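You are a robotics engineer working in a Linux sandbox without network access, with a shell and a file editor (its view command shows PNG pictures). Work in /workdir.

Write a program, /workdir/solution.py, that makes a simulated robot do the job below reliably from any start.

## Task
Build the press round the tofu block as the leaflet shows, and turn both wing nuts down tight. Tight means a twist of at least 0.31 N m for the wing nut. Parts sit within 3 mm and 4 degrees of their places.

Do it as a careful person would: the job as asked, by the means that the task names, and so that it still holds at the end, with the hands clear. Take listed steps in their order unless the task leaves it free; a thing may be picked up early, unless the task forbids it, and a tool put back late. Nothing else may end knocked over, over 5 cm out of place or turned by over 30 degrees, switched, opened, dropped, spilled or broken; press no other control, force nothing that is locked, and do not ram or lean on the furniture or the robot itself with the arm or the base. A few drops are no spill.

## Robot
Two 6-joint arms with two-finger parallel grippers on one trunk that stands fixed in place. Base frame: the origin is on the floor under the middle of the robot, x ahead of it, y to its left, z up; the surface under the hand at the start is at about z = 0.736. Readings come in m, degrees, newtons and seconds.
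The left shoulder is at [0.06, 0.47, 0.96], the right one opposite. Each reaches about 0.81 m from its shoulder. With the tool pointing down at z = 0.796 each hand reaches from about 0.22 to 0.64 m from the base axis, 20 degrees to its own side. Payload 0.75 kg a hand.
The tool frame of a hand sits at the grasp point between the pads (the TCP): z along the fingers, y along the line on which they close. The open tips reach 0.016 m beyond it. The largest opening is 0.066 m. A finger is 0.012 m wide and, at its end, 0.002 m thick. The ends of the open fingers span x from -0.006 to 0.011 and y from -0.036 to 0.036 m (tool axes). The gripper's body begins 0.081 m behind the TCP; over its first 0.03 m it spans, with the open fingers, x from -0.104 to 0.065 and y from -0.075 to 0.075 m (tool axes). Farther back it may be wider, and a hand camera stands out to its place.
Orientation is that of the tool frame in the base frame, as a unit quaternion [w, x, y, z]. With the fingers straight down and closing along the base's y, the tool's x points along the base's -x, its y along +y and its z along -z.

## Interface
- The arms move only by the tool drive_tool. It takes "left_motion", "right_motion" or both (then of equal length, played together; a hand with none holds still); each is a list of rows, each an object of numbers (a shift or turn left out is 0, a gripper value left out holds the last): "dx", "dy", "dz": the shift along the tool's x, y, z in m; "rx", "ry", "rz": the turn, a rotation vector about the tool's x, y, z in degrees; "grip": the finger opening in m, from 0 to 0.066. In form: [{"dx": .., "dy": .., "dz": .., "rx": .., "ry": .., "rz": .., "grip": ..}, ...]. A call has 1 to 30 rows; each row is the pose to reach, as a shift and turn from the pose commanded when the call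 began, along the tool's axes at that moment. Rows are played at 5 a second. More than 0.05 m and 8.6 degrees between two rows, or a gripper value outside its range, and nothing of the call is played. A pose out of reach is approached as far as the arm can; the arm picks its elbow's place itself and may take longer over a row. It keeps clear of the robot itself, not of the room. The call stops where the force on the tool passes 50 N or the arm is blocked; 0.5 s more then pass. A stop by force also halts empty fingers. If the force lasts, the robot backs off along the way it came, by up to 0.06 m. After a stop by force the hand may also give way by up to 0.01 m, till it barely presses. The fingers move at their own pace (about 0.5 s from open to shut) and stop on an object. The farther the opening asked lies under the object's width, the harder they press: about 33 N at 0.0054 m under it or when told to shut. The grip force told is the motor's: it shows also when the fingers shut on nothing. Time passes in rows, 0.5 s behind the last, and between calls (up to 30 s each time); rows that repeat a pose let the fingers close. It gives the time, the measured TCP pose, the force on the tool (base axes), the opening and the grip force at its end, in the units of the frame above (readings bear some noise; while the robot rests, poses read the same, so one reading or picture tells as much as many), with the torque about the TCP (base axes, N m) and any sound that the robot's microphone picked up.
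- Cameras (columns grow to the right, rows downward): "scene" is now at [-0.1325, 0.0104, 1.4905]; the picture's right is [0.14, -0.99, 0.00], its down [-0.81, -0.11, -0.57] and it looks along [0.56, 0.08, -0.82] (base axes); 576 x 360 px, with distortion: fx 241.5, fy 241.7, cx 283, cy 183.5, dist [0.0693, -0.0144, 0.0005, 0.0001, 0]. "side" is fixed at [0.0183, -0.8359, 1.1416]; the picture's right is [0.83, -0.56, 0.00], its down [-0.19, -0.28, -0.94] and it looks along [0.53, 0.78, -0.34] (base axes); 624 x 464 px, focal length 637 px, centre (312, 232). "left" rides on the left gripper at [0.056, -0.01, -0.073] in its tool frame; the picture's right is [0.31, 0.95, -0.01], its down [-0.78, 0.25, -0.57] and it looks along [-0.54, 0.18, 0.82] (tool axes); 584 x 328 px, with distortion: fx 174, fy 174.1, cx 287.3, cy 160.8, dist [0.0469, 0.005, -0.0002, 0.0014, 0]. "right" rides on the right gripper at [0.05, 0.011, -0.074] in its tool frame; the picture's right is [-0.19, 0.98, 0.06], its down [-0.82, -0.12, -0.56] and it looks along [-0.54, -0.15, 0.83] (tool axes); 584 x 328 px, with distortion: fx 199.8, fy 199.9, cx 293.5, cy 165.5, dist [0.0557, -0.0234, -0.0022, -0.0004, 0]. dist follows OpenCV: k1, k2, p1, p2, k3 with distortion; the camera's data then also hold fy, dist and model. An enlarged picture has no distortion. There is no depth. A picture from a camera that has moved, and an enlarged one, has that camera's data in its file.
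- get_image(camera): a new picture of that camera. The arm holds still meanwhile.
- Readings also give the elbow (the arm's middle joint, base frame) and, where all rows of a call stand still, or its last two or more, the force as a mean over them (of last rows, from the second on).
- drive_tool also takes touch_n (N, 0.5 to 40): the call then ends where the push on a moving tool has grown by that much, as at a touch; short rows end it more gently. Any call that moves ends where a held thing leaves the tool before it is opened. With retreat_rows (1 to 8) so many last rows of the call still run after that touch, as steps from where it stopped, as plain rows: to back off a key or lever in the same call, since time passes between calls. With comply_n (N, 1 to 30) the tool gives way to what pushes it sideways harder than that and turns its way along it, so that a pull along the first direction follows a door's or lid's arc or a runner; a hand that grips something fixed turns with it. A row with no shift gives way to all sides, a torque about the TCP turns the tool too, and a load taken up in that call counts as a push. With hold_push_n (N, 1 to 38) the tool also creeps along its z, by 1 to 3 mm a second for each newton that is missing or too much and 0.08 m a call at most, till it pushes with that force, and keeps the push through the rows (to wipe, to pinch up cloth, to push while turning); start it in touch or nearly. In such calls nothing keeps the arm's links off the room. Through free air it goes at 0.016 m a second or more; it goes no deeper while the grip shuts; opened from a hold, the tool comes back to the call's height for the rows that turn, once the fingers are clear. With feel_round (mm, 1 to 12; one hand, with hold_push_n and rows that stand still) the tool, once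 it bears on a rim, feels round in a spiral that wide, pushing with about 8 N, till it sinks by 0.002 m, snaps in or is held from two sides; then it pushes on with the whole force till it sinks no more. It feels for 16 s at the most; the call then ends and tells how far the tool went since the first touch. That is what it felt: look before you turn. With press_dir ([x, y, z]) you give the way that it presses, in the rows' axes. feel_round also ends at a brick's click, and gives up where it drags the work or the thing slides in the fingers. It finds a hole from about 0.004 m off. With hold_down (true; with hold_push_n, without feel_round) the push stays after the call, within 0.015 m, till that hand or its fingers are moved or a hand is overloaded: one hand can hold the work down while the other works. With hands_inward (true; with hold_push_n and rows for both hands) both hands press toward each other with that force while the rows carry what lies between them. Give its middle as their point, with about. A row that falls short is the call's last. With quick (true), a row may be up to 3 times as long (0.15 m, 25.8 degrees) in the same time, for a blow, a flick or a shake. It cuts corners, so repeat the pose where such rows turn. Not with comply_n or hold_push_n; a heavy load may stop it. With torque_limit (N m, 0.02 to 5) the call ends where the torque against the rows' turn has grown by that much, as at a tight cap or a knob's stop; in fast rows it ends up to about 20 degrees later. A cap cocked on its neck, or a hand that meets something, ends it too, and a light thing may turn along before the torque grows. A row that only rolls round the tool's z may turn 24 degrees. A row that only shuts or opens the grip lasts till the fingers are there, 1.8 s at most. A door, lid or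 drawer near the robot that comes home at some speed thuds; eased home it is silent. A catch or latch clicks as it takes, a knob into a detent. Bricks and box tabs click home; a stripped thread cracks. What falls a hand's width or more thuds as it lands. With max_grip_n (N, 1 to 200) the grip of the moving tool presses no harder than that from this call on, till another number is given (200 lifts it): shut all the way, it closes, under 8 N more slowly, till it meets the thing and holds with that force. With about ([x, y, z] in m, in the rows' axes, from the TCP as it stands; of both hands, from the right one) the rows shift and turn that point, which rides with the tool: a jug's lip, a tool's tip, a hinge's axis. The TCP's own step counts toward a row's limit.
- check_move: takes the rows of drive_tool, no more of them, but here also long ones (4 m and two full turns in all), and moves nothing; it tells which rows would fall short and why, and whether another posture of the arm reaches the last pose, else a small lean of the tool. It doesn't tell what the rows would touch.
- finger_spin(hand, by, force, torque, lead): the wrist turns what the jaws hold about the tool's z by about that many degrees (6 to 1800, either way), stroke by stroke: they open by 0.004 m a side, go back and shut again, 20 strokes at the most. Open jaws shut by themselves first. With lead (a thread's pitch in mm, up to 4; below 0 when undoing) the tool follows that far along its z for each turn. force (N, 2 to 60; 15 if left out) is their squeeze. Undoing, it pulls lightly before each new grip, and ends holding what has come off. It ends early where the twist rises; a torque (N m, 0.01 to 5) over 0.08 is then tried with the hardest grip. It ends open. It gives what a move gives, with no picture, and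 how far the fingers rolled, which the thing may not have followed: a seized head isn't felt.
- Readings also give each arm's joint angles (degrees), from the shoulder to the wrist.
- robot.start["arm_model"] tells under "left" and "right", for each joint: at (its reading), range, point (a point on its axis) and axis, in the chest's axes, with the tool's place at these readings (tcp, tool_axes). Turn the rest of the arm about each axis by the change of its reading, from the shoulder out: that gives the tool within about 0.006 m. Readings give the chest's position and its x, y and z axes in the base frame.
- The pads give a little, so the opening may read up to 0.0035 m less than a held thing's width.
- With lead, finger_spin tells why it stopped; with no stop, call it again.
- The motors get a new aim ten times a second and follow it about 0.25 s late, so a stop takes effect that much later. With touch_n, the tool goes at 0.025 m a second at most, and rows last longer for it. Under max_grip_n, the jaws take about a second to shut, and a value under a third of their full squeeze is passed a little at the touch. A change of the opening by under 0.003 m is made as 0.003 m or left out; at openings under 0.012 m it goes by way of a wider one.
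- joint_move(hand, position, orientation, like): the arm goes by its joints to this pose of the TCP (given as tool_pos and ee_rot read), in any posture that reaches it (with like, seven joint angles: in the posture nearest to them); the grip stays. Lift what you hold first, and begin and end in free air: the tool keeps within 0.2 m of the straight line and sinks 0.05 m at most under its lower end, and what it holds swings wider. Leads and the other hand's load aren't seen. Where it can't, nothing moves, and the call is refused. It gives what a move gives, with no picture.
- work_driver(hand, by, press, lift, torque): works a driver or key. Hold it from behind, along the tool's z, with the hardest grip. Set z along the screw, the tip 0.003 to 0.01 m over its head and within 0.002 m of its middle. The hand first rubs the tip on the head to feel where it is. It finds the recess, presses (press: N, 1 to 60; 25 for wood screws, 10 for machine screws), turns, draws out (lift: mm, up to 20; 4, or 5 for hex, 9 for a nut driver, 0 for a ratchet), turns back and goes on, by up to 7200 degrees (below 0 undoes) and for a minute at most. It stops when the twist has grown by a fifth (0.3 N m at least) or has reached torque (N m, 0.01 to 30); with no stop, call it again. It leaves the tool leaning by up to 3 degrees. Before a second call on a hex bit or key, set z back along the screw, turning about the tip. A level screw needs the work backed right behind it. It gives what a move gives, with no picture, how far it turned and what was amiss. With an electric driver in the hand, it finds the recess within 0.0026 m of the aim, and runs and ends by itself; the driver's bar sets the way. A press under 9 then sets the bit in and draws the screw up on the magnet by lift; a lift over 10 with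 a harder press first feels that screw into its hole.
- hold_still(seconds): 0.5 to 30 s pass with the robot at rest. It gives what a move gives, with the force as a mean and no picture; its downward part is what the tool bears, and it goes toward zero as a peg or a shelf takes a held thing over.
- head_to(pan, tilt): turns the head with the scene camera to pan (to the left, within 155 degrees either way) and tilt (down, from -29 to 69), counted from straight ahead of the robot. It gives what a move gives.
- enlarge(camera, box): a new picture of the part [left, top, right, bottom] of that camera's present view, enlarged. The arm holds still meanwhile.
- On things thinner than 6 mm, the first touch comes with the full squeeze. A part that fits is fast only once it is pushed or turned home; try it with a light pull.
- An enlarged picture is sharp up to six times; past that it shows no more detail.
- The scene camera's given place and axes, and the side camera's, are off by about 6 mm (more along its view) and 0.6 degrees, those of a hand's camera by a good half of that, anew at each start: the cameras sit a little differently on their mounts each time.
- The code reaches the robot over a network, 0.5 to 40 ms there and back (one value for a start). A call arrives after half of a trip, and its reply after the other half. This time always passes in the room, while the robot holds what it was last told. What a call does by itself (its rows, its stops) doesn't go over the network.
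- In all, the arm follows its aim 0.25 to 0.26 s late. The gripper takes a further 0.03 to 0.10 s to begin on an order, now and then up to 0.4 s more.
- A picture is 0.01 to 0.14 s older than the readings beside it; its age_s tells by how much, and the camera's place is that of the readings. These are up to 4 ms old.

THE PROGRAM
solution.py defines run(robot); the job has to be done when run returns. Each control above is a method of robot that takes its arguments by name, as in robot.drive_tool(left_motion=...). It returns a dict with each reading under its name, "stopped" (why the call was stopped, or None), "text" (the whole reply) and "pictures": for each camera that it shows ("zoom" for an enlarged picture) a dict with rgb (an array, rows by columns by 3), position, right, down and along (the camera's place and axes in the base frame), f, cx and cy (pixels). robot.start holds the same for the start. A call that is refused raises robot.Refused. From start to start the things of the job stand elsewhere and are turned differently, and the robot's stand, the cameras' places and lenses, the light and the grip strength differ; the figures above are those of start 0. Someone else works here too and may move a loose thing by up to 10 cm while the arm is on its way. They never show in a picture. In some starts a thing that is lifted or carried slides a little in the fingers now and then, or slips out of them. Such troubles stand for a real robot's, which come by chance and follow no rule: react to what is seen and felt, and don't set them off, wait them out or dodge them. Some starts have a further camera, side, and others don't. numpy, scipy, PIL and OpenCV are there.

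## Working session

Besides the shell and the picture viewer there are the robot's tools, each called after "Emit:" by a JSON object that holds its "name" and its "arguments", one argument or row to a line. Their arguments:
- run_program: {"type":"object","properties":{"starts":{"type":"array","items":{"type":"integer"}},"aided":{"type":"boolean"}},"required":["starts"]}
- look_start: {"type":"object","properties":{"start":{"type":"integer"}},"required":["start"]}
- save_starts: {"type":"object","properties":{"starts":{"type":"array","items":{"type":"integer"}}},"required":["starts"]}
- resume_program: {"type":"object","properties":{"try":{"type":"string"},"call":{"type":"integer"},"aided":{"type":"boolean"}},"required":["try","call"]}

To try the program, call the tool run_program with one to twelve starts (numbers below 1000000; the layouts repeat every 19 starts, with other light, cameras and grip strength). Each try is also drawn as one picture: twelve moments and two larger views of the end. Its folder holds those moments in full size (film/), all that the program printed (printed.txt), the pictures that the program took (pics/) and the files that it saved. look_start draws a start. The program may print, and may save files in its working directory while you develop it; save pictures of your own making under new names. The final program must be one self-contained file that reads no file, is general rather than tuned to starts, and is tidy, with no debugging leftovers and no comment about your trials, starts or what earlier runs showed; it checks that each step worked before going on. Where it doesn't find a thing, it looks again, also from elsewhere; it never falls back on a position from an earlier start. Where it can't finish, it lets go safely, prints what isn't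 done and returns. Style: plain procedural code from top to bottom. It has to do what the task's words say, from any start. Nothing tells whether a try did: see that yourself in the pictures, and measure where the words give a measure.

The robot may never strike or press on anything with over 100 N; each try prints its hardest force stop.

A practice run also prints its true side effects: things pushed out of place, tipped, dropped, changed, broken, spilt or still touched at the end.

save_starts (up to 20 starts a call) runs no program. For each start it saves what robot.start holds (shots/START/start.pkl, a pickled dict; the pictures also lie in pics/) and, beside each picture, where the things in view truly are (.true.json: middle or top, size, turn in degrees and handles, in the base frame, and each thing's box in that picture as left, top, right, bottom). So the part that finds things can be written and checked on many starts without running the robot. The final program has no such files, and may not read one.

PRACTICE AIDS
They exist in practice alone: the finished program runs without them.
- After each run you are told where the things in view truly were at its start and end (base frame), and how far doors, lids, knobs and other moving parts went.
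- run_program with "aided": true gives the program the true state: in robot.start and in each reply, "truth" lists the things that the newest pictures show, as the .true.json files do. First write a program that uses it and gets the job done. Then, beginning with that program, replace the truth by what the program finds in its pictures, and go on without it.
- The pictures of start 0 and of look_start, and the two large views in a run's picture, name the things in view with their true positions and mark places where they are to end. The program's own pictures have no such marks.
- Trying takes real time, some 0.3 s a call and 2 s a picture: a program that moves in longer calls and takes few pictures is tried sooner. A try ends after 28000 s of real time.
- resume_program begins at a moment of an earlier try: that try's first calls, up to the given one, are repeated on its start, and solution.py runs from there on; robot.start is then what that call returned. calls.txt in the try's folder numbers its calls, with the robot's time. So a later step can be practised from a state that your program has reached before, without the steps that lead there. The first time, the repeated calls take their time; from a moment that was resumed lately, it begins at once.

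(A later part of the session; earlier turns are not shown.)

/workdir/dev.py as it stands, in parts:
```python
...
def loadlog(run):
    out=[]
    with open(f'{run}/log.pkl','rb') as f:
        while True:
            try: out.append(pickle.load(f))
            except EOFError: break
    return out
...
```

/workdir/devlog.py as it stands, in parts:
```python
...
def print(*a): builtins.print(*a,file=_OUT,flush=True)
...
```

```bash
cd /workdir && export PYTHONPATH=$PYTHONPATH:/workdir; grep -h WIND runs/034_start102/out.txt runs/034_start122/out.txt | awk '{printf "%s",$2; s=NF>50?5:(NF>22?2:1); for(i=9;i<NF;i+=s)printf " %s",$i; print " "$NF}'; grep -h "STOP\|STROKE.*tips" runs/034_start102/out.txt | cut -c1-80; grep "TRUE\|Trouble\|PULL" runs/034_start102/out.txt | tail -10 | cut -c1-200; grep INSPECT runs/034_start102/out.txt | tail -5 | sed 's/nsi.*nend [^p]*//' | tr -s ' ' | cut -c1-420; python - <<'E'
from dev import loadlog
L=loadlog('runs/034_start102')
print([t for t in L[-1][2]['truth'] if t['name'] in('wing nut','tofu block')])
print(set(k for n,kw,r in L for k in r))
E
```

```text
right -1.2:0.05 0.4:0.10 2.3:0.15 3.9:0.12 5.6:0.14 7.0:0.14 8.8:0.17 10.1:0.17 11.7:0.14
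left -1.6:0.08 0.5:0.08 1.3:0.23 2.2:0.28 3.2:0.32 4.1:0.28 5.4:0.35 6.1:0.33 7.2:0.35 8.3:0.36 9.4:0.41 11.1:0.05 12.6:0.05
right -1.3:0.08 1.9:0.25 4.5:0.21 6.7:0.25 9.2:0.27 11.3:0.21 13.9:0.29 16.5:0.33 19.0:0.32 21.5:0.30 23.9:0.26 26.5:0.32 29.0:0.31 31.4:0.32 33.8:0.39 36.3:0.39 38.5:0.46 40.5:0.44
left -0.1:0.07 0.5:0.19 0.6:0.43 0.7:0.55 0.9:0.63
right -1.5:0.06 1.0:0.42 3.2:0.47 5.9:0.43 8.1:0.43 10.9:0.53 13.3:0.52 15.8:0.55 18.4:0.56 19.8:0.58
left -1.6:0.10 -0.7:0.15 -0.5:0.41 -0.4:0.68
right -0.9:0.07 -0.4:0.21 -0.2:0.41 0.2:0.50 0.5:0.49 0.7:0.47 1.4:0.57
left -1.6:0.11 0.3:0.07 1.9:0.19 2.6:0.29 3.5:0.34 4.7:0.30 6.4:0.12 8.2:0.11 10.4:0.10 12.4:0.09
right -1.2:0.09 0.1:0.03 0.5:0.12 1.6:0.14 2.6:0.10 4.0:0.09 4.5:0.11 5.6:0.09 7.0:0.05 7.6:0.11 8.7:0.10 10.0:0.06 10.5:0.09 11.7:0.12
left -1.1:0.09 -0.1:0.09 1.2:0.03 1.8:0.06 2.9:0.05 3.9:0.04 4.9:0.08 6.0:0.11 6.8:0.13 7.4:0.29 7.6:0.57
right -1.0:0.09 1.8:0.03 3.7:0.04 5.2:0.13 7.3:0.11 8.4:0.17 9.0:0.40 9.6:0.56 10.3:0.65
left -1.5:0.06 -0.3:0.16 -0.0:0.12 0.8:0.19 0.9:0.31 1.1:0.55 1.5:0.78
right -0.9:0.07 -0.3:0.09 0.6:0.21 0.8:0.27 1.3:0.38 1.6:0.50 1.9:0.53 2.4:0.65
  STROKE t2196 1.90* 1.20* tips 2397 2396
  STROKE t2213 1.60* 0.76* tips 2331 2336
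  STROKE t2234 1.01* 0.43* tips 2332 2337
  STROKE t2252 0.36* -0.04* tips 2331 2336
  STROKE t2273 -0.34* -0.44* tips 2331 2336
  [1470] STOP drive_tool stopped in row 13 (left hand): the torque grew by the a
  STROKE t2358 -1.27* -1.74* tips 2432 2432
  [1577] STOP drive_tool stopped in row 2 (left hand): the torque grew by the am
  [1683] STOP drive_tool stopped in row 1 (right hand): the held thing left the 
  [1711] STOP drive_tool stopped in row 1 (left hand): the held thing left the t
  STROKE t2475 -1.53* -1.93 tips 2472 2433
  [1729] STOP drive_tool stopped in row 2 (right hand): the torque grew by the a
  [1797] STOP drive_tool stopped in row 1 (right hand): the held thing left the 
Trouble: the collar does not go into its place.
   TRUE yaw -91.0 t 1.0 ns 0.4 ns 0.4 we 0.7 we 0.5 ws 0.7 ws 1.0 ne 0.9 ne 1.2 p 1.2 b 1.1 c 1.2 c 1.2
   PULL 11.4 12.0 seen 11.6 [5.0, 5.8, -6.0]
   TRUE yaw -92.0 t 2.0 ns 1.7 ns 2.0 we 2.0 we 1.7 ws 2.2 ws 1.6 ne 2.1 ne 1.9 p !(2.1 -1.9 0.6 0) b 1.5 c 0.8 c 1.0 n !(0.3 -0.3 9.4 -0)
   PULL 7.8 8.2 seen 7.9 [5.5, -10.8, -4.2]
   TRUE yaw -92.0 t 1.4 ns 1.3 ns 0.8 we 1.5 we 0.8 ws 0.9 ws 1.4 ne 0.9 ne 1.8 p !(2.0 -0.9 0.6 0) b 1.1 c 0.5 c 1.9 n !(-0.7 0.7 9.4 -0) n !(-0.3 -0.7 8.4 0)
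   TRUE yaw -92.0 t 1.4 ns 1.3 ns 0.8 we 1.5 we 0.8 ws 0.9 ws 1.4 ne 0.9 ne 1.8 p !(2.0 -0.9 0.6 0) b 1.1 c 0.5 c 1.9 n !(-0.7 0.7 9.4 -0) n !(-0.3 -0.7 8.4 0)
   TRUE yaw -94.0 t 2.2 ns 1.5 ns 1.5 we 1.5 we 1.8 ws 1.9 ws 1.8 ne 1.7 ne 1.9 p !(1.1 -1.9 -1.4 0) b 2.1 c !(0.5 -0.4 -2.3 -0) c !(-0.4 -1.6 -2.3 -0) n 1.8 n !(0.4 0.6 -2.6 0)
   TRUE yaw -94.0 t 2.2 ns 1.5 ns 1.5 we 1.5 we 1.8 ws 1.9 ws 1.8 ne 1.7 ne 1.9 p !(1.1 -1.9 -1.4 0) b 2.1 c !(0.5 -0.4 -2.3 -0) c !(-0.4 -1.6 -2.3 -0) n 1.8 n !(0.4 0.6 -2.6 0)
built 15 real 3428 Trouble: the collar does not go into its place. Not done: the plate is 3 mm off its place.
 INSPECT t 0.00 [ 0.4 -0.1 0. ] ns 0.88 [-0.1 0.1 -0.1] ns 0.95 [-0.1 -0.4 0.3] wd 0.91 [ 0.6 -1. -0.7] wd 0.97 [-0.5 0.1 -0.2] wd 0.00 [ 0.2 -0.6 0.2] wd 0.98 [-0. -0.1 0.2] ne 0.93 [ 0.1 -0.5 -0.1] ne 0.92 [-0.2 -0.1 -0.5] p 1.00 [-0.2 -0.7 0.1] b 0.98 [0.3 0.8 0.4]
 INSPECT t 0.00 [ 0.7 0. -0.1] ns 0.92 [-0.4 0.1 0.1] ns 0.94 [-0.2 -0.4 0.5] wd 0.93 [ 0.6 -1. -0.7] wd 0.96 [-0.6 0.1 -0.3] wd 0.00 [ 0.1 -0.2 0.2] wd 0.97 [-0. -0.1 0.2] ne 0.96 [ 0.1 -0.5 -0.1] ne 0.91 [-0.2 -0.1 -0.5] p 1.00 [-0.1 -0.7 0.2] b 0.98 [0.3 0.8 0.3] c 0.93 [ 1.1 0.2 -0.2]
 INSPECT t 0.00 [ 0.6 -0. -0. ] ns 0.93 [0.2 0.2 0.6] ns 0.94 [-0.2 -0.4 0.5] wd 0.93 [ 0.6 -0.7 -0.3] wd 0.97 [-0.6 0.1 -0.4] wd 0.00 [-0.1 -0.6 0.4] wd 0.98 [-0. -0.1 0.2] ne 0.96 [ 0.1 -0.5 -0.1] ne 0.91 [-0.2 -0.1 -0.5] p 1.00 [-0.1 -0.7 0.1] b 0.98 [0.3 0.8 0.3] c 0.93 [ 1.1 0.2 -0.2]
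 INSPECT t 0.00 [ 0.6 -0.1 -0. ] ns 0.92 [0.4 0.2 0.7] ns 0.94 [-0.2 -0.4 0.5] wd 0.92 [ 0.6 -0.8 -0.5] wd 0.96 [-0.6 0.1 -0.4] wd 0.00 [ 0.1 -0.6 0.3] wd 0.98 [ 0. -0.1 0.2] ne 0.95 [ 0.2 -0.5 -0.1] ne 0.90 [-0.2 -0.1 -0.5] p 1.00 [-0.1 -0.7 0.2] b 0.97 [0.4 0.8 0.4] c 0.93 [ 1.1 0.2 -0.1] c 0.91 [ 0.1 -0.9 -90. ]
 INSPECT t 0.00 [ 0.7 -0.2 0.1] ns 0.91 [ 0.3 -0.9 0.5] ns 0.98 [-0.6 -1.4 0.1] wd 0.98 [-0.3 -1.4 0.1] wd 0.90 [-0.9 -1. -0.4] wd 1.00 [ 0.9 -1.3 0.2] wd 1.00 [-0.4 -1.3 -0. ] ne 0.97 [-0.3 -1.8 -0.1] ne 0.94 [-0.5 -0.6 -0.1] p 0.99 [-0.7 -2. 0.1] b 0.98 [-0.2 -0.7 0.3] c 0.92 [-0. 1.2 -0. ] c 0.92 [ 0.6 0.3 -90. ] n 0.96 [ 1. -0.2 -33. ]
[{'name': 'tofu block', 'centre': [0.352, -0.035, 0.796], 'size': [0.118, 0.052, 0.041], 'yaw': 86.0, 'tilt': 0, 'foot_top_z': [0.775, 0.817]}, {'name': 'wing nut', 'centre': [0.344, -0.14, 0.89], 'size': [0.043, 0.016, 0.021], 'yaw': 17.0, 'tilt': 0, 'foot_top_z': [0.88, 0.9]}, {'name': 'wing nut', 'centre': [0.36, 0.073, 0.89], 'size': [0.043, 0.016, 0.021], 'yaw': 81.0, 'tilt': 0, 'foot_top_z': [0.879, 0.9]}]
{'5.97 times; it has an f, cx and cy of its own', '5.61 times; it has an f, cx and cy of its own', '1.95 times; it has an f, cx and cy of its own', 'right_ee_rot', '3.10 times; it has an f, cx and cy of its own', '5.26 times; it has an f, cx and cy of its own', '2.44 times; it has an f, cx and cy of its own', '1.93 times; it has an f, cx and cy of its own', '5.77 times; it has an f, cx and cy of its own', '5.28 times; it has an f, cx and cy of its own', '4.90 times; it has an f, cx and cy of its own', '2.27 times; it has an f, cx and cy of its own', 'stopped in row 13 (left hand)', 'right_ft_torque', '5.83 times; it has an f, cx and cy of its own', '2.52 times; it has an f, cx and cy of its own', '3.01 times; it has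 an f, cx and cy of its own', '2.54 times; it has an f, cx and cy of its own', '2.02 times; it has an f, cx and cy of its own', 'stopped in row 2 (left hand)', '3.83 times; it has an f, cx and cy of its own', '2.01 times; it has an f, cx and cy of its own', '1.86 times; it has an f, cx and cy of its own', '2.80 times; it has an f, cx and cy of its own', '2.45 times; it has an f, cx and cy of its own', '3.81 times; it has an f, cx and cy of its own', '1.98 times; it has an f, cx and cy of its own', 'right_mean force', '4.65 times; it has an f, cx and cy of its own', '2.39 times; it has an f, cx and cy of its own', '3.12 times; it has an f, cx and cy of its own', '3.25 times; it has an f, cx and cy of its own', 'right_tool_pos', 'taken', 'left_width', '2.19 times; it has an f, cx and cy of its own', '2.56 times; it has an f, cx and cy of its own', '2.47 times; it has an f, cx and cy of its own', '3.87 times; it has an f, cx and cy of its own', 'stopped', 'text', '4.53 times; it has an f, cx and cy of its own', '3.24 times; it has an f, cx and cy of its own', 'left_elbow', '2.14 times; it has an f, cx and cy of its own', '5.99 times; it has an f, cx and cy of its own', '4.22 times; it has an f, cx and cy of its own', 'left_tool_pos', '2.55 times; it has an f, cx and cy of its own', '2.11 times; it has an f, cx and cy of its own', '1.48 times; it has an f, cx and cy of its own', '5.78 times; it has an f, cx and cy of its own', '5.27 times; it has an f, cx and cy of its own', '5.34 times; it has an f, cx and cy of its own', '4.59 times; it has an f, cx and cy of its own', '4.97 times; it has an f, cx and cy of its own', '2.73 times; it has an f, cx and cy of its own', '2.06 times; it has an f, cx and cy of its own', 'chest axes', 'left_joint angles', 'truth', '1.87 times; it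 has an f, cx and cy of its own', '2.31 times; it has an f, cx and cy of its own', '3.48 times; it has an f, cx and cy of its own', '3.65 times; it has an f, cx and cy of its own', '1.74 times; it has an f, cx and cy of its own', 'left_gripper_force', 'stopped in row 2 (right hand)', 'arm_model', '5.35 times; it has an f, cx and cy of its own', "right joints allow a turn about the tool's z of", '1.92 times; it has an f, cx and cy of its own', '4.39 times; it has an f, cx and cy of its own', '4.11 times; it has an f, cx and cy of its own', 'right_contact_force', '5.96 times; it has an f, cx and cy of its own', '5.68 times; it has an f, cx and cy of its own', '5.50 times; it has an f, cx and cy of its own', '3.92 times; it has an f, cx and cy of its own', '2.68 times; it has an f, cx and cy of its own', 'right_elbow', '4.56 times; it has an f, cx and cy of its own', 'left_ee_rot', '3.07 times; it has an f, cx and cy of its own', '2.50 times; it has an f, cx and cy of its own', 'right_joint angles', '2.49 times; it has an f, cx and cy of its own', 'left_contact_force', '4.62 times; it has an f, cx and cy of its own', '3.51 times; it has an f, cx and cy of its own', 'right_gripper_force', '1.94 times; it has an f, cx and cy of its own', '2.78 times; it has an f, cx and cy of its own', '3.32 times; it has an f, cx and cy of its own', 'left_mean force', '2.60 times; it has an f, cx and cy of its own', '1.96 times; it has an f, cx and cy of its own', 'n', 'time', '2.00 times; it has an f, cx and cy of its own', "left joints allow a turn about the tool's z of", '2.62 times; it has an f, cx and cy of its own', '4.28 times; it has an f, cx and cy of its own', '5.30 times; it has an f, cx and cy of its own', '5.43 times; it has an f, cx and cy of its own', 'right_width', 'pictures',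 '5.60 times; it has an f, cx and cy of its own', 'left_ft_torque', '1.91 times; it has an f, cx and cy of its own', '1.84 times; it has an f, cx and cy of its own', 'chest position', '1.97 times; it has an f, cx and cy of its own', '1.99 times; it has an f, cx and cy of its own', '2.88 times; it has an f, cx and cy of its own', 'stopped in row 1 (left hand)', 'stopped in row 1 (right hand)', 'head pan, tilt', '4.23 times; it has an f, cx and cy of its own', '2.58 times; it has an f, cx and cy of its own', '1.49 times; it has an f, cx and cy of its own', '5.98 times; it has an f, cx and cy of its own', '5.25 times; it has an f, cx and cy of its own', '3.59 times; it has an f, cx and cy of its own', '5.86 times; it has an f, cx and cy of its own'}
```

View /workdir/runs/034_start102/film.png

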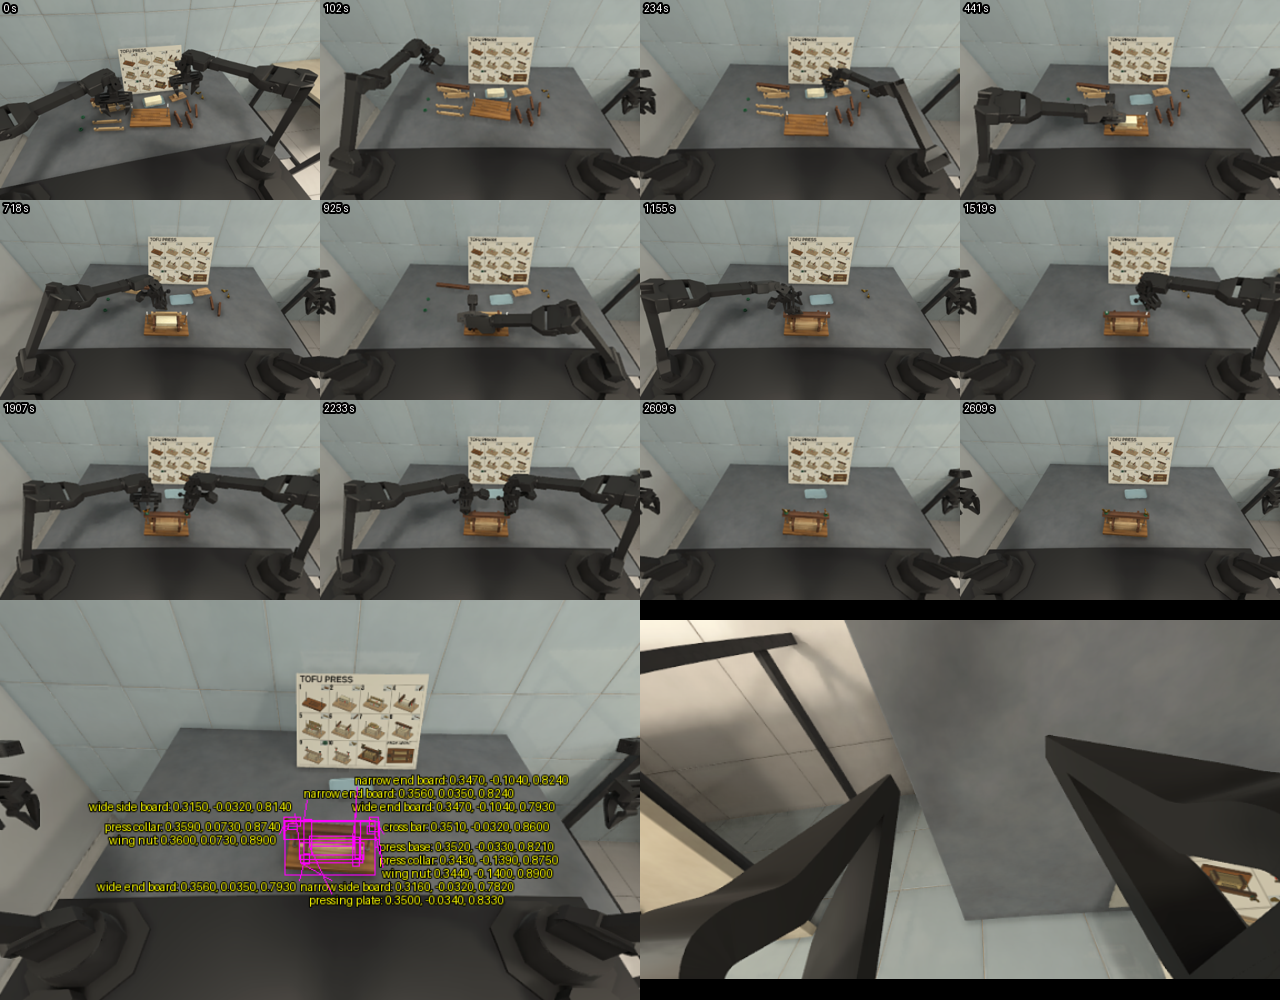

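```bash
cd /workdir && export PYTHONPATH=$PYTHONPATH:/workdir; a=$(grep -n "PULL" runs/034_start102/out.txt | head -1 | cut -d: -f1); sed -n "$((a-22)),$((a+3))p" runs/034_start102/out.txt | tr -s ' ' | cut -c1-150; python - <<E
from dev import loadlog
import re,numpy as np
ls=open('runs/034_start102/out.txt').read().split('\n')[$a-2:$a+2]
ns=[int(m[1]) for l in ls for m in [re.match(r'\s+\[(\d+)\]',l)] if m]
for n,k,r in loadlog('runs/034_start102'):
    if ns[0]-27<=r['n']<=ns[-1]:
        if 'time' in r: print(r['n'],len(k.get('right_motion',[])),r['right_joint angles'][6],r['right_width'],r['right_tool_pos'],r['right_contact_force'])
        elif k['camera']=='scene': print('   ',[(t['name'][-4:],t['yaw'],t['centre']) for t in r.get('truth',[]) if t['name'] in('wing nut','press base','cross bar')])
E
for s in runs/034_start*; do echo -n "${s:14} "; grep -h "   start\|PULL" $s/out.txt | awk '/start/{printf "%.1f ",$2} /PULL/{printf "P %s %s s%s | ",$2,$3,$5}'; echo; done
```

```text
 centre [ 0.6 0.8 -0.9 -0.1 0.2 0.1] 0.9
 [929] look nut m 0.83/204 views 0.90 0.91 0.98 hand [ 0.2 0.1 0. -0. 0. -0.1] moved [-0. -0.5 0.9 -1. -0.6 0.2]
 [929] look nut m 0.84/195 views 0.90 0.91 0.98 hand [ 0.2 0.1 0. -0. 0. -0.1] moved [-0.1 0.2 -0.4 -0.6 -0.2 -0.4]
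 centre [-0.7 -0.1 -0.4 -0.2 0.1 0.2] 0.8
 centre [-0.6 -0. -0.4 -0.2 0.1 0.1] 0.6
 sink 13.0 [-0.2 0.5 14.5 -0.1 -0. 0. ]
 sink 10.8 [ 0.8 -0.8 13.2 -0.4 -0.1 -0.2]
 sink 8.6 [ 0.7 -0.4 13.1 -0.2 0.1 -0.3]
 start 13.069544902788666
 sink 10.9 [ 0.6 -0.3 13.1 -0.1 0.2 0. ]
 sink 8.7 [ 0.7 -0.3 13. -0.1 0.4 -0.1]
 start 13.033161604165121
 sink 11.0 [-1.3 1.5 13.1 0. 0.2 0. ]
 sink 8.8 [-1.3 1.6 13.1 0.1 0.2 -0. ]
 start 13.059231349437871
 sink 11.1 [-1.2 4.4 13.1 0.4 0. 0.2]
 sink 8.9 [-1.1 4.2 12.6 0.5 -0.1 -0.4]
 start 12.62827215238682
 sink 10.9 [ 1.4 4.4 13.6 0.7 -0.4 -0.3]
 sink 8.7 [ 0.7 3.9 12.5 0.7 -0.5 -0.2]
 start 12.496212514160664
 [956] look nut m 0.89/194 views 0.93 0.90 0.99 hand [-0.1 -0.4 0. -0. -0.1 -0. ] moved [-0.8 -0.6 -0.4 -2. -2. -3.1]
 PULL 11.4 12.0 seen 11.6 [5.0, 5.8, -6.0]
 [961] look nut m 0.97/194 views 0.95 0.93 0.98 hand [-0. 0.1 -0. -0. -0. 0. ] moved [-0.1 -0.2 -3.1 0. 0. -2.3]
 NUT h 8.50 right base [348.2 -46.6] 88.6
 TRUE yaw -92.0 t 2.0 ns 1.7 ns 2.0 we 2.0 we 1.7 ws 2.2 ws 1.6 ne 2.1 ne 1.9 p !(2.1 -1.9 0.6 0) b 1.5 c 0.8 c 1.0 n !(0.3 -0.3 9.4 -0)
    [('base', -91.0, [0.352, -0.038, 0.821]), (' bar', -91.0, [0.352, -0.037, 0.862]), (' nut', -1.0, [0.351, -0.142, 0.911]), (' nut', -103.0, [0.644, -0.466, 0.76])]
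930 6 -40.0 0.0423 [0.3459, -0.1405, 0.9213] [4.7, 5.5, 0.2]
931 3 -39.9 0.0423 [0.346, -0.1404, 0.9213] [-0.3, 0.1, -1.5]
932 5 -39.9 0.0423 [0.3464, -0.1399, 0.9206] [-0.3, -1.0, 1.4]
933 5 -39.7 0.0425 [0.3474, -0.1412, 0.9193] [-0.7, -0.2, 2.6]
934 6 -39.8 0.0425 [0.3473, -0.1408, 0.9192] [-2.8, -3.1, 5.7]
935 3 -39.8 0.0425 [0.3473, -0.1408, 0.9192] [-1.5, -1.8, 6.1]
936 1 -39.8 0.0425 [0.3473, -0.1408, 0.9192] [-1.4, -0.7, 5.3]
937 5 -39.9 0.0425 [0.3473, -0.1407, 0.9193] [-0.1, -1.1, 4.3]
938 6 -39.9 0.0425 [0.3474, -0.1407, 0.9192] [-1.7, -3.5, 6.2]
939 3 -39.9 0.0425 [0.3474, -0.1407, 0.9192] [0.5, 0.1, 7.3]
940 7 11.8 0.0425 [0.3477, -0.1404, 0.9195] [-0.3, -1.4, 10.1]
941 5 11.0 0.0425 [0.3481, -0.1406, 0.9195] [-2.6, -0.7, 2.8]
942 6 11.0 0.0425 [0.3481, -0.1405, 0.9195] [-0.9, 2.0, 5.3]
943 3 11.0 0.0425 [0.3482, -0.1405, 0.9195] [-2.1, 0.2, 5.0]
944 7 62.1 0.0425 [0.3485, -0.1401, 0.9198] [-0.9, 0.9, 8.3]
945 6 61.0 0.0425 [0.3486, -0.1407, 0.9198] [4.0, 8.3, 0.3]
946 6 61.6 0.0425 [0.3487, -0.1409, 0.9193] [1.2, 6.1, 8.6]
947 3 61.6 0.0425 [0.3487, -0.1409, 0.9193] [-1.4, 3.7, 7.7]
948 7 113.8 0.0425 [0.3496, -0.1411, 0.9197] [1.5, 5.4, 9.0]
949 6 113.9 0.0425 [0.3489, -0.1429, 0.9202] [4.5, 9.3, -1.1]
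950 6 113.9 0.0422 [0.3482, -0.1434, 0.9191] [1.7, 5.4, 2.9]
951 3 113.9 0.0422 [0.3482, -0.1434, 0.9191] [0.9, 4.0, 7.0]
952 7 165.5 0.0422 [0.3479, -0.144, 0.918] [-0.6, 3.9, 5.1]
953 6 166.6 0.0421 [0.3431, -0.1456, 0.9185] [5.0, 5.8, -6.0]
    [('base', -92.0, [0.35, -0.039, 0.821]), (' bar', -91.0, [0.349, -0.04, 0.862]), (' nut', 145.0, [0.346, -0.146, 0.901]), (' nut', -103.0, [0.644, -0.466, 0.76])]
957 5 166.6 0.0421 [0.3431, -0.1456, 0.9185] [3.4, 3.4, -3.1]
958 4 166.4 0.066 [0.3438, -0.1451, 0.9218] [3.7, 3.1, -1.5]
    [('base', -92.0, [0.35, -0.039, 0.821]), (' bar', -91.0, [0.349, -0.04, 0.862]), (' nut', 145.0, [0.346, -0.146, 0.901]), (' nut', -103.0, [0.644, -0.466, 0.76])]
101 9.0 9.0 8.2 7.7 6.8 P 6.5 6.4 s7.6 | 12.9 12.9 10.5 8.7 6.6 P 5.2 5.6 s7.2 | 
102 13.1 13.0 13.1 12.6 12.5 P 11.4 12.0 s11.6 | 11.0 11.0 9.8 9.3 8.4 P 7.8 8.2 s7.9 | 
117 9.9 9.8 9.6 9.2 8.9 P 8.4 8.7 s9.3 | 14.3 14.2 11.8 10.2 8.3 P 7.4 7.7 s8.2 | 
118 12.6 12.6 12.4 12.1 9.9 P 9.4 9.9 s11.0 | 10.8 10.7 9.7 9.0 7.7 P 7.0 7.0 s6.5 | 
119 10.2 10.0 9.6 9.1 8.3 P 7.9 7.8 s7.8 | 10.1 10.1 9.4 8.5 7.6 P 7.0 7.2 s6.7 | 
122 7.1 7.1 6.9 6.5 6.2 P 6.1 6.2 s6.6 | 7.5 6.9 6.3 5.3 4.4 P 4.1 4.7 s5.1 | 
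58 9.7 9.7 9.0 8.5 7.9 P 7.2 7.0 s9.3 | 13.0 12.9 10.7 9.5 8.3 P 7.8 7.9 s7.9 | 
95 13.1 13.1 12.8 11.8 11.3 P 11.0 11.4 s9.2 | 10.3 9.3 7.1 5.2 4.0 P 3.6 4.2 s5.3 | 
96 12.5 12.5 11.9 10.6 9.4 P 8.5 9.6 s11.5 | 12.5 12.6 11.0 9.6 7.6 P 6.6 6.4 s7.3 | 
97 6.9 6.9 6.3 6.1 5.3 P 5.2 5.4 s6.8 | 8.6 8.6 7.4 6.4 5.9 P 4.8 5.2 s5.4 | 
```

```bash
cd /workdir && ls && wc src/*.py && cat src/l_nuts.py
```

```text
ba.py
build.py
cr.py
d1.py
dev.py
devlog.py
ed.py
f.py
jd.py
jl.py
lint.py
lr.py
m.py
mont.py
n.py
nh.py
nl.sh
nq.py
o.sh
p.py
pd.py
pe.py
pics
pl.py
runs
s.py
shots
sim.py
sk.py
solution.py
src
start0
t1.py
t10.py
t11.py
t12.py
t13.py
t14.py
t15.py
t16.py
t17.py
t2.py
t3.py
t4.py
t5.py
t6.py
t7.py
t8.py
t9.py
th.py
tr.py
tz.py
which.py
x1.py
x2.py
   104    340   2507 src/a_geometry.py
   238   1689  12523 src/b_shapes.py
   303   1954  16348 src/c_vision.py
   138    985   7823 src/d_search.py
    99    621   4608 src/e_kinematics.py
   210   1360  10877 src/f_motion.py
   409   2363  19771 src/g_look.py
   359   2799  20938 src/h_plan.py
   177   1086   8752 src/i_steps.py
    64    376   3091 src/j_base.py
   271   1747  13584 src/k_build.py
   243   1544  11743 src/l_nuts.py
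   117    575   4737 src/n_run.py
  2732  17439 137302 total

# ---------------------------------------------------------------- the wing nuts
# Under a slanting bar the tofu and the plate creep aside, so both nuts start turned alike and get the same turns.
# While they run free, the fingers' edges push the wings round, which hardly stirs the press. Near their seats they are
# turned together by the wing tips, a grip that slips before it does harm. In the end the edges slowly push them tight.

TIGHT, WRIST_FRICTION = 0.31, 0.1
WANTED_TWIST = 1.5 * TIGHT + WRIST_FRICTION
PITCH, NEARLY_DOWN = 1.25 * MM, 1.8 * MM
EDGE_LEAD = 40 * DEG
# The openings in mm to which the fingers close on a nut: quickly, gently, firmly.
BY_EDGES, BY_TIPS, BY_HUB = (24, 24, 24), (WING_SPAN + 10, WING_SPAN - 9, WING_SPAN - 9), (26.5, 13.5, 13.5)


def built_nuts(cell):
    return [part for part in cell["built"] if part["kind"] == "nut"]


def nut_height(cell, nut):
    return (nut["pose"] - place_pose(cell, nut["place"]))[2, 3]


def heading_of(joints):
    return joints[5] - joints[0]


def wing_grip(nut):
    return nut["pose"] @ level_pose(Z * (TIP + 5) * MM, 90 * DEG) @ turn(Y * np.pi)


def wing_heading(nut, near):
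    """The heading, near the given one, at which the hand closes on the wing tips."""
    return near + wrap(heading_of(joints_for(nut["arm"], wing_grip(nut))) - near, np.pi)


def round_nut(nut, heading):
    return wing_grip(nut) @ turn(Z * (heading - heading_of(joints_for(nut["arm"], wing_grip(nut)))))


def note_turn(nut, angle):
    nut["turned"] += angle
    nut["pose"] = nut["pose"] @ level_pose(-Z * PITCH * angle / (2 * np.pi), -angle)


def roll_hands(cell, nuts, headings, pace=19 * DEG, **options):
    """Rolls the nuts' hands to these headings; a nut that is held turns along. Tells whether they got there."""
    arms = [nut["arm"] for nut in nuts]
    before = [arm["joints"][5] for arm in arms]
    turns = [(heading - heading_of(arm["command"])) * np.eye(6)[5] for arm, heading in zip(arms, headings)]
    shares = np.linspace(0, 1, int(np.abs(turns).max() / pace) + 2)[1:, None]
    try:
        play(cell, [(arm, arm["command"] + shares * whole) for arm, whole in zip(arms, turns)], **options)
        arrived = True
    except Failed:
        arrived = False
    for nut, arm, first in zip(nuts, arms, before):
        note_turn(nut, (arm["joints"][5] - first) * (arm["grip"] == 0))
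    return arrived


def start_nut(cell, arm, aim):
    """Sets the nut on the tip of its rod and turns it nearly once round. Tells whether it then resists a light pull."""
    nut, middle = arm["held"], [arm["hold"][:3, 3]]
    nut.update(place=aim["place"], arm=arm, turned=0, seated=False, resisted=0)
    headings = heading_of(arm["command"]) + np.linspace(0, HIGHEST[5] - arm["command"][5], 5)
    for heading in [*headings, None]:
        seat = level_pose(place_pose(cell, nut["place"])[:3, 3], yaw_of(hand_pose(arm) @ arm["hold"]))
        goal = seat @ inverse(arm["hold"])
        if heading is not None:
            print('   start', sink(cell, arm, goal, middle, 5 * MM) / MM)
            steer(cell, arm, goal, middle, 0)
            roll_hands(cell, [nut], [heading], 8 * DEG)
    height = height_over(arm, goal, middle)
    step_to(cell, arm, shift(Z * (height + 6 * MM)) @ goal, middle, False)
    see_load(cell, arm, 2)
    print('   PULL %.1f %.1f seen %.1f' % (height / MM, height_over(arm, goal, middle) / MM, nut_height(cell, nut) / MM), cell['robot'].last[arm['side'] + '_contact_force'])
    lifted = height_over(arm, goal, middle) > height + 3 * MM
    if nut_height(cell, nut) > (10.3 if lifted else 13) * cell["size"]:
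        step_to(cell, arm, shift(Z * 0.02) @ goal, middle)
        roll_hands(cell, [nut], headings[:1])
        return False
    step_to(cell, arm, shift(Z * (height + MM)) @ goal, middle, False)
    set_grip(cell, arm, OPEN)
    arm["held"] = None
    look_at_nut(cell, nut)
    rise(cell, arm)
    return True


def look_at_nut(cell, nut, trust=1.0):
    """Sees how the nut is turned, and corrects its height by that share of what shows."""
    axis, height, yaw = place_pose(cell, nut["place"])[:2, 3], nut["pose"][2, 3], yaw_of(nut["pose"])
    for guess in yaw + np.r_[0, 45, -45, 90] * DEG:
        nut["pose"] = level_pose(np.r_[axis, height], guess)
        if look(cell, nut["arm"], nut, [0.3 * MM, 0.3 * MM, 1.5 * MM, 0, 0, 6 * DEG]) and nut["match"] > 0.72:
            print('   NUT h %.2f' % (nut_height(cell, nut) / MM), nut['arm']['side'], 'base', cell["base"]["pose"][:2, 3] / MM, '%.1f' % (yaw_of(cell["base"]["pose"]) / DEG))
            nut["pose"] = shift(Z * (1 - trust) * (height - nut["pose"][2, 3])) @ nut["pose"]
            nut["turned"] += wrap(yaw - yaw_of(nut["pose"]), np.pi)
            return
    nut["pose"] = level_pose(np.r_[axis, height], yaw)
    raise Failed("a nut is not seen on its rod")


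def centre_on(cell, nut):
    arm = nut["arm"]
    goal, tips = round_nut(nut, heading_of(arm["joints"])), [Z * 0.01]
    if abs(height_over(arm, goal, tips)) > 1.3 * MM or abs(level_misses(arm, goal, tips)).max() > 2.5 * MM:
        line_up(cell, arm, goal, tips, 1.1 * MM, False)
    else:
        centre(cell, arm, goal, tips, 1.1 * MM, 0.5)


def reach_nut(cell, nut):
    arm = nut["arm"]
    arm["grip"] = OPEN
    travel(cell, arm, joints_for(arm, shift(Z * HOVER) @ round_nut(nut, 0)))
    look_at_nut(cell, nut)
    line_up(cell, arm, shift(Z * 4 * MM) @ round_nut(nut, 0), [FINGERTIP], 2 * MM)
    centre_on(cell, nut)


def set_fingers(cell, nuts, openings, force=200):
    for nut, opening in zip(nuts, openings):
        nut["arm"]["grip"] = opening
    play(cell, [(nut["arm"], [nut["arm"]["command"]] * (4 if force < 10 else 1)) for nut in nuts], max_grip_n=force)


def take_nuts(cell, nuts, grips):
    """Closes the hands round the nuts without jolting the press. A grip is a heading and the openings."""
    roll_hands(cell, nuts, [heading for heading, _ in grips])
    for nut in nuts:
        centre_on(cell, nut)
    for openings, force in zip(np.transpose([openings for _, openings in grips]), (200, 5, 200)):
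        set_fingers(cell, nuts, openings * cell["size"], force)


def release_nuts(cell, nuts):
    """Opens the hands, turns their brackets out of each other's way if need be, and measures the press."""
    set_fingers(cell, nuts, [OPEN, OPEN])
    if np.ptp([heading_of(arm["joints"]) for arm in cell["arms"]]) > 30 * DEG:
        roll_hands(cell, nuts, [0, 0])
    measure_press(cell)
    for nut in nuts:
        look_at_nut(cell, nut, 0.4)


def holding_heading(nut):
    """The heading at which a hand holds the press still by this nut, with its bracket turned from the other hand."""
    away = -45 * DEG * np.sign(nut["arm"]["shoulder"][1])
    return np.clip(wing_heading(nut, away + 90 * DEG) - 90 * DEG, away - 60 * DEG, away + 60 * DEG)


def plate_drift(cell):
    """How far the plate is off its place along the bar."""
    return (inverse(cell["base"]["pose"]) @ parts_of(cell, "plate")[0]["pose"])[0, 3]


def lag(nut, drift):
    """The angle by which a nut is behind. The plate creeps toward the lower nut, so the one that it has left is to lead."""
    return -nut["turned"] - np.sign(nut["place"][0]) * np.clip(24 * drift / MM, -100, 100) * DEG


def roll_to_seat(cell, nuts, heading, pace, limit):
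    stopped = not roll_hands(cell, nuts, [heading, heading], pace, torque_limit=limit)
    for nut in nuts:
        nut["seated"] = stopped


def twirl(cell, nut):
    """Pushes a nut that runs free round by up to half a turn."""
    touch = wing_heading(nut, EDGE_LEAD) - EDGE_LEAD
    print('  STROKE t%.0f' % cell['robot'].last['time'], *['%.2f%s' % (nut_height(cell, n) / MM, '*' * (n is nut)) for n in built_nuts(cell)], 'twirl', *['%.0f' % (n['turned'] / DEG) for n in built_nuts(cell)])
    take_nuts(cell, [nut], [(touch - 22 * DEG, BY_EDGES)])
    roll_to_seat(cell, [nut], 108 * DEG, 10 * DEG, 0.3)
    note_turn(nut, heading_of(nut["arm"]["joints"]) - touch)
    release_nuts(cell, [nut])


def turn_down(cell, nuts, level):
    """Turns the first nut by up to half a turn or till it seats. The other hand does the same, or holds the press."""
    headings = [wing_heading(nut, -12 * DEG) for nut in nuts]
    both = level and np.ptp(headings) < 30 * DEG and not nuts[1]["seated"]
    print('  STROKE t%.0f' % cell['robot'].last['time'], *['%.2f%s' % (nut_height(cell, n) / MM, '*' * bool(both or n is nuts[0])) for n in built_nuts(cell)], 'tips', *['%.0f' % (n['turned'] / DEG) for n in built_nuts(cell)])
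    take_nuts(cell, nuts, [(headings[0], BY_TIPS), (headings[1], BY_TIPS) if both else (holding_heading(nuts[1]), BY_HUB)])
    if any(abs(nut["arm"]["opening"] - WING_SPAN * cell["size"]) > 5 * MM for nut in nuts[:1 + both]):
        raise Failed("the fingers missed a nut's wings")
    roll_to_seat(cell, nuts[:1 + both], 90 * DEG, 7 * DEG, 0.16)
    release_nuts(cell, nuts)


def push_wings(cell, nut, last):
    """Rolls on in small steps, beyond that heading only while the nut resists. Tells whether the twist was reached."""
    arm = nut["arm"]
    log = []
    for _ in range(90):
        resists = -arm["twist"] > 1.5 * WRIST_FRICTION
        if -arm["twist"] > WANTED_TWIST or heading_of(arm["command"]) > last and not resists:
            break
        roll_hands(cell, [nut], [heading_of(arm["command"]) + (0.5 if resists else 1) * DEG])
        log.append('%.1f:%.2f' % ((heading_of(arm["joints"]) - last) / DEG + 12, -arm["twist"]))
    print('   WIND', arm['side'], 't%.0f' % cell['robot'].last['time'], *log)
    return -arm["twist"] > WANTED_TWIST


def push_tight(cell, nuts):
    """Pushes the wings of the first nut round, and counts how often in a row it has resisted the wanted twist."""
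    (nut, other), base = nuts, cell["base"]
    arm, before = nut["arm"], inverse(base["pose"]) @ nut["pose"]
    touch = wing_heading(nut, 20 * DEG - arm["joints"][0]) - EDGE_LEAD
    take_nuts(cell, nuts, [(touch - 7 * DEG, BY_EDGES), (holding_heading(other), BY_HUB)])
    nut["seated"] = push_wings(cell, nut, touch + 12 * DEG)
    note_turn(nut, heading_of(arm["joints"]) - touch)
    roll_hands(cell, [nut], [heading_of(arm["command"]) - 5 * DEG])
    release_nuts(cell, nuts)
    if abs(wrap(yaw_of(inverse(base["pose"] @ before) @ nut["pose"]), np.pi)) > 7 * DEG:
        nut["resisted"], other["resisted"] = 0, min(other["resisted"], 1)
    nut["resisted"] = nut["resisted"] + 1 if nut["seated"] else 0
    print('   PUSHED', arm['side'], '%.0f' % (yaw_of(inverse(base["pose"] @ before) @ nut["pose"]) / -DEG), nut['resisted'])


def tighten_nuts(cell):
    """Runs the nuts down and tightens them in turn, till each has resisted twice without moving on."""
    inspect(cell)
    nuts, drifts = built_nuts(cell), [plate_drift(cell)] * 2
    for nut in nuts:
        reach_nut(cell, nut)
    while min(nut["resisted"] for nut in nuts) < 2:
        if len(drifts) > 60:
            raise Failed("the nuts don't get tight")
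        foreseen = drifts[-1] + 1.5 * (drifts[-1] - drifts[-2])
        nuts.sort(key=lambda nut: (nut["resisted"], -lag(nut, foreseen)))
        if nuts[0]["seated"]:
            push_tight(cell, nuts)
        elif nuts[1]["seated"] or np.mean([nut_height(cell, nut) for nut in nuts]) < NEARLY_DOWN:
            turn_down(cell, nuts, lag(nuts[0], foreseen) - lag(nuts[1], foreseen) < 110 * DEG)
        else:
            twirl(cell, nuts[0])
        drifts.append(plate_drift(cell))
        print('  PLATE t%.0f' % cell['robot'].last['time'], *['%s %.2f/%d %.2f %.2f' % (p['kind'], p['match'], p['seen'], *(inverse(cell["base"]["pose"]) @ p['pose'])[:2, 3] / MM) for p in parts_of(cell, 'plate') + parts_of(cell, 'bar')])
    for nut in nuts:
        rise(cell, nut["arm"])
    inspect(cell)
```

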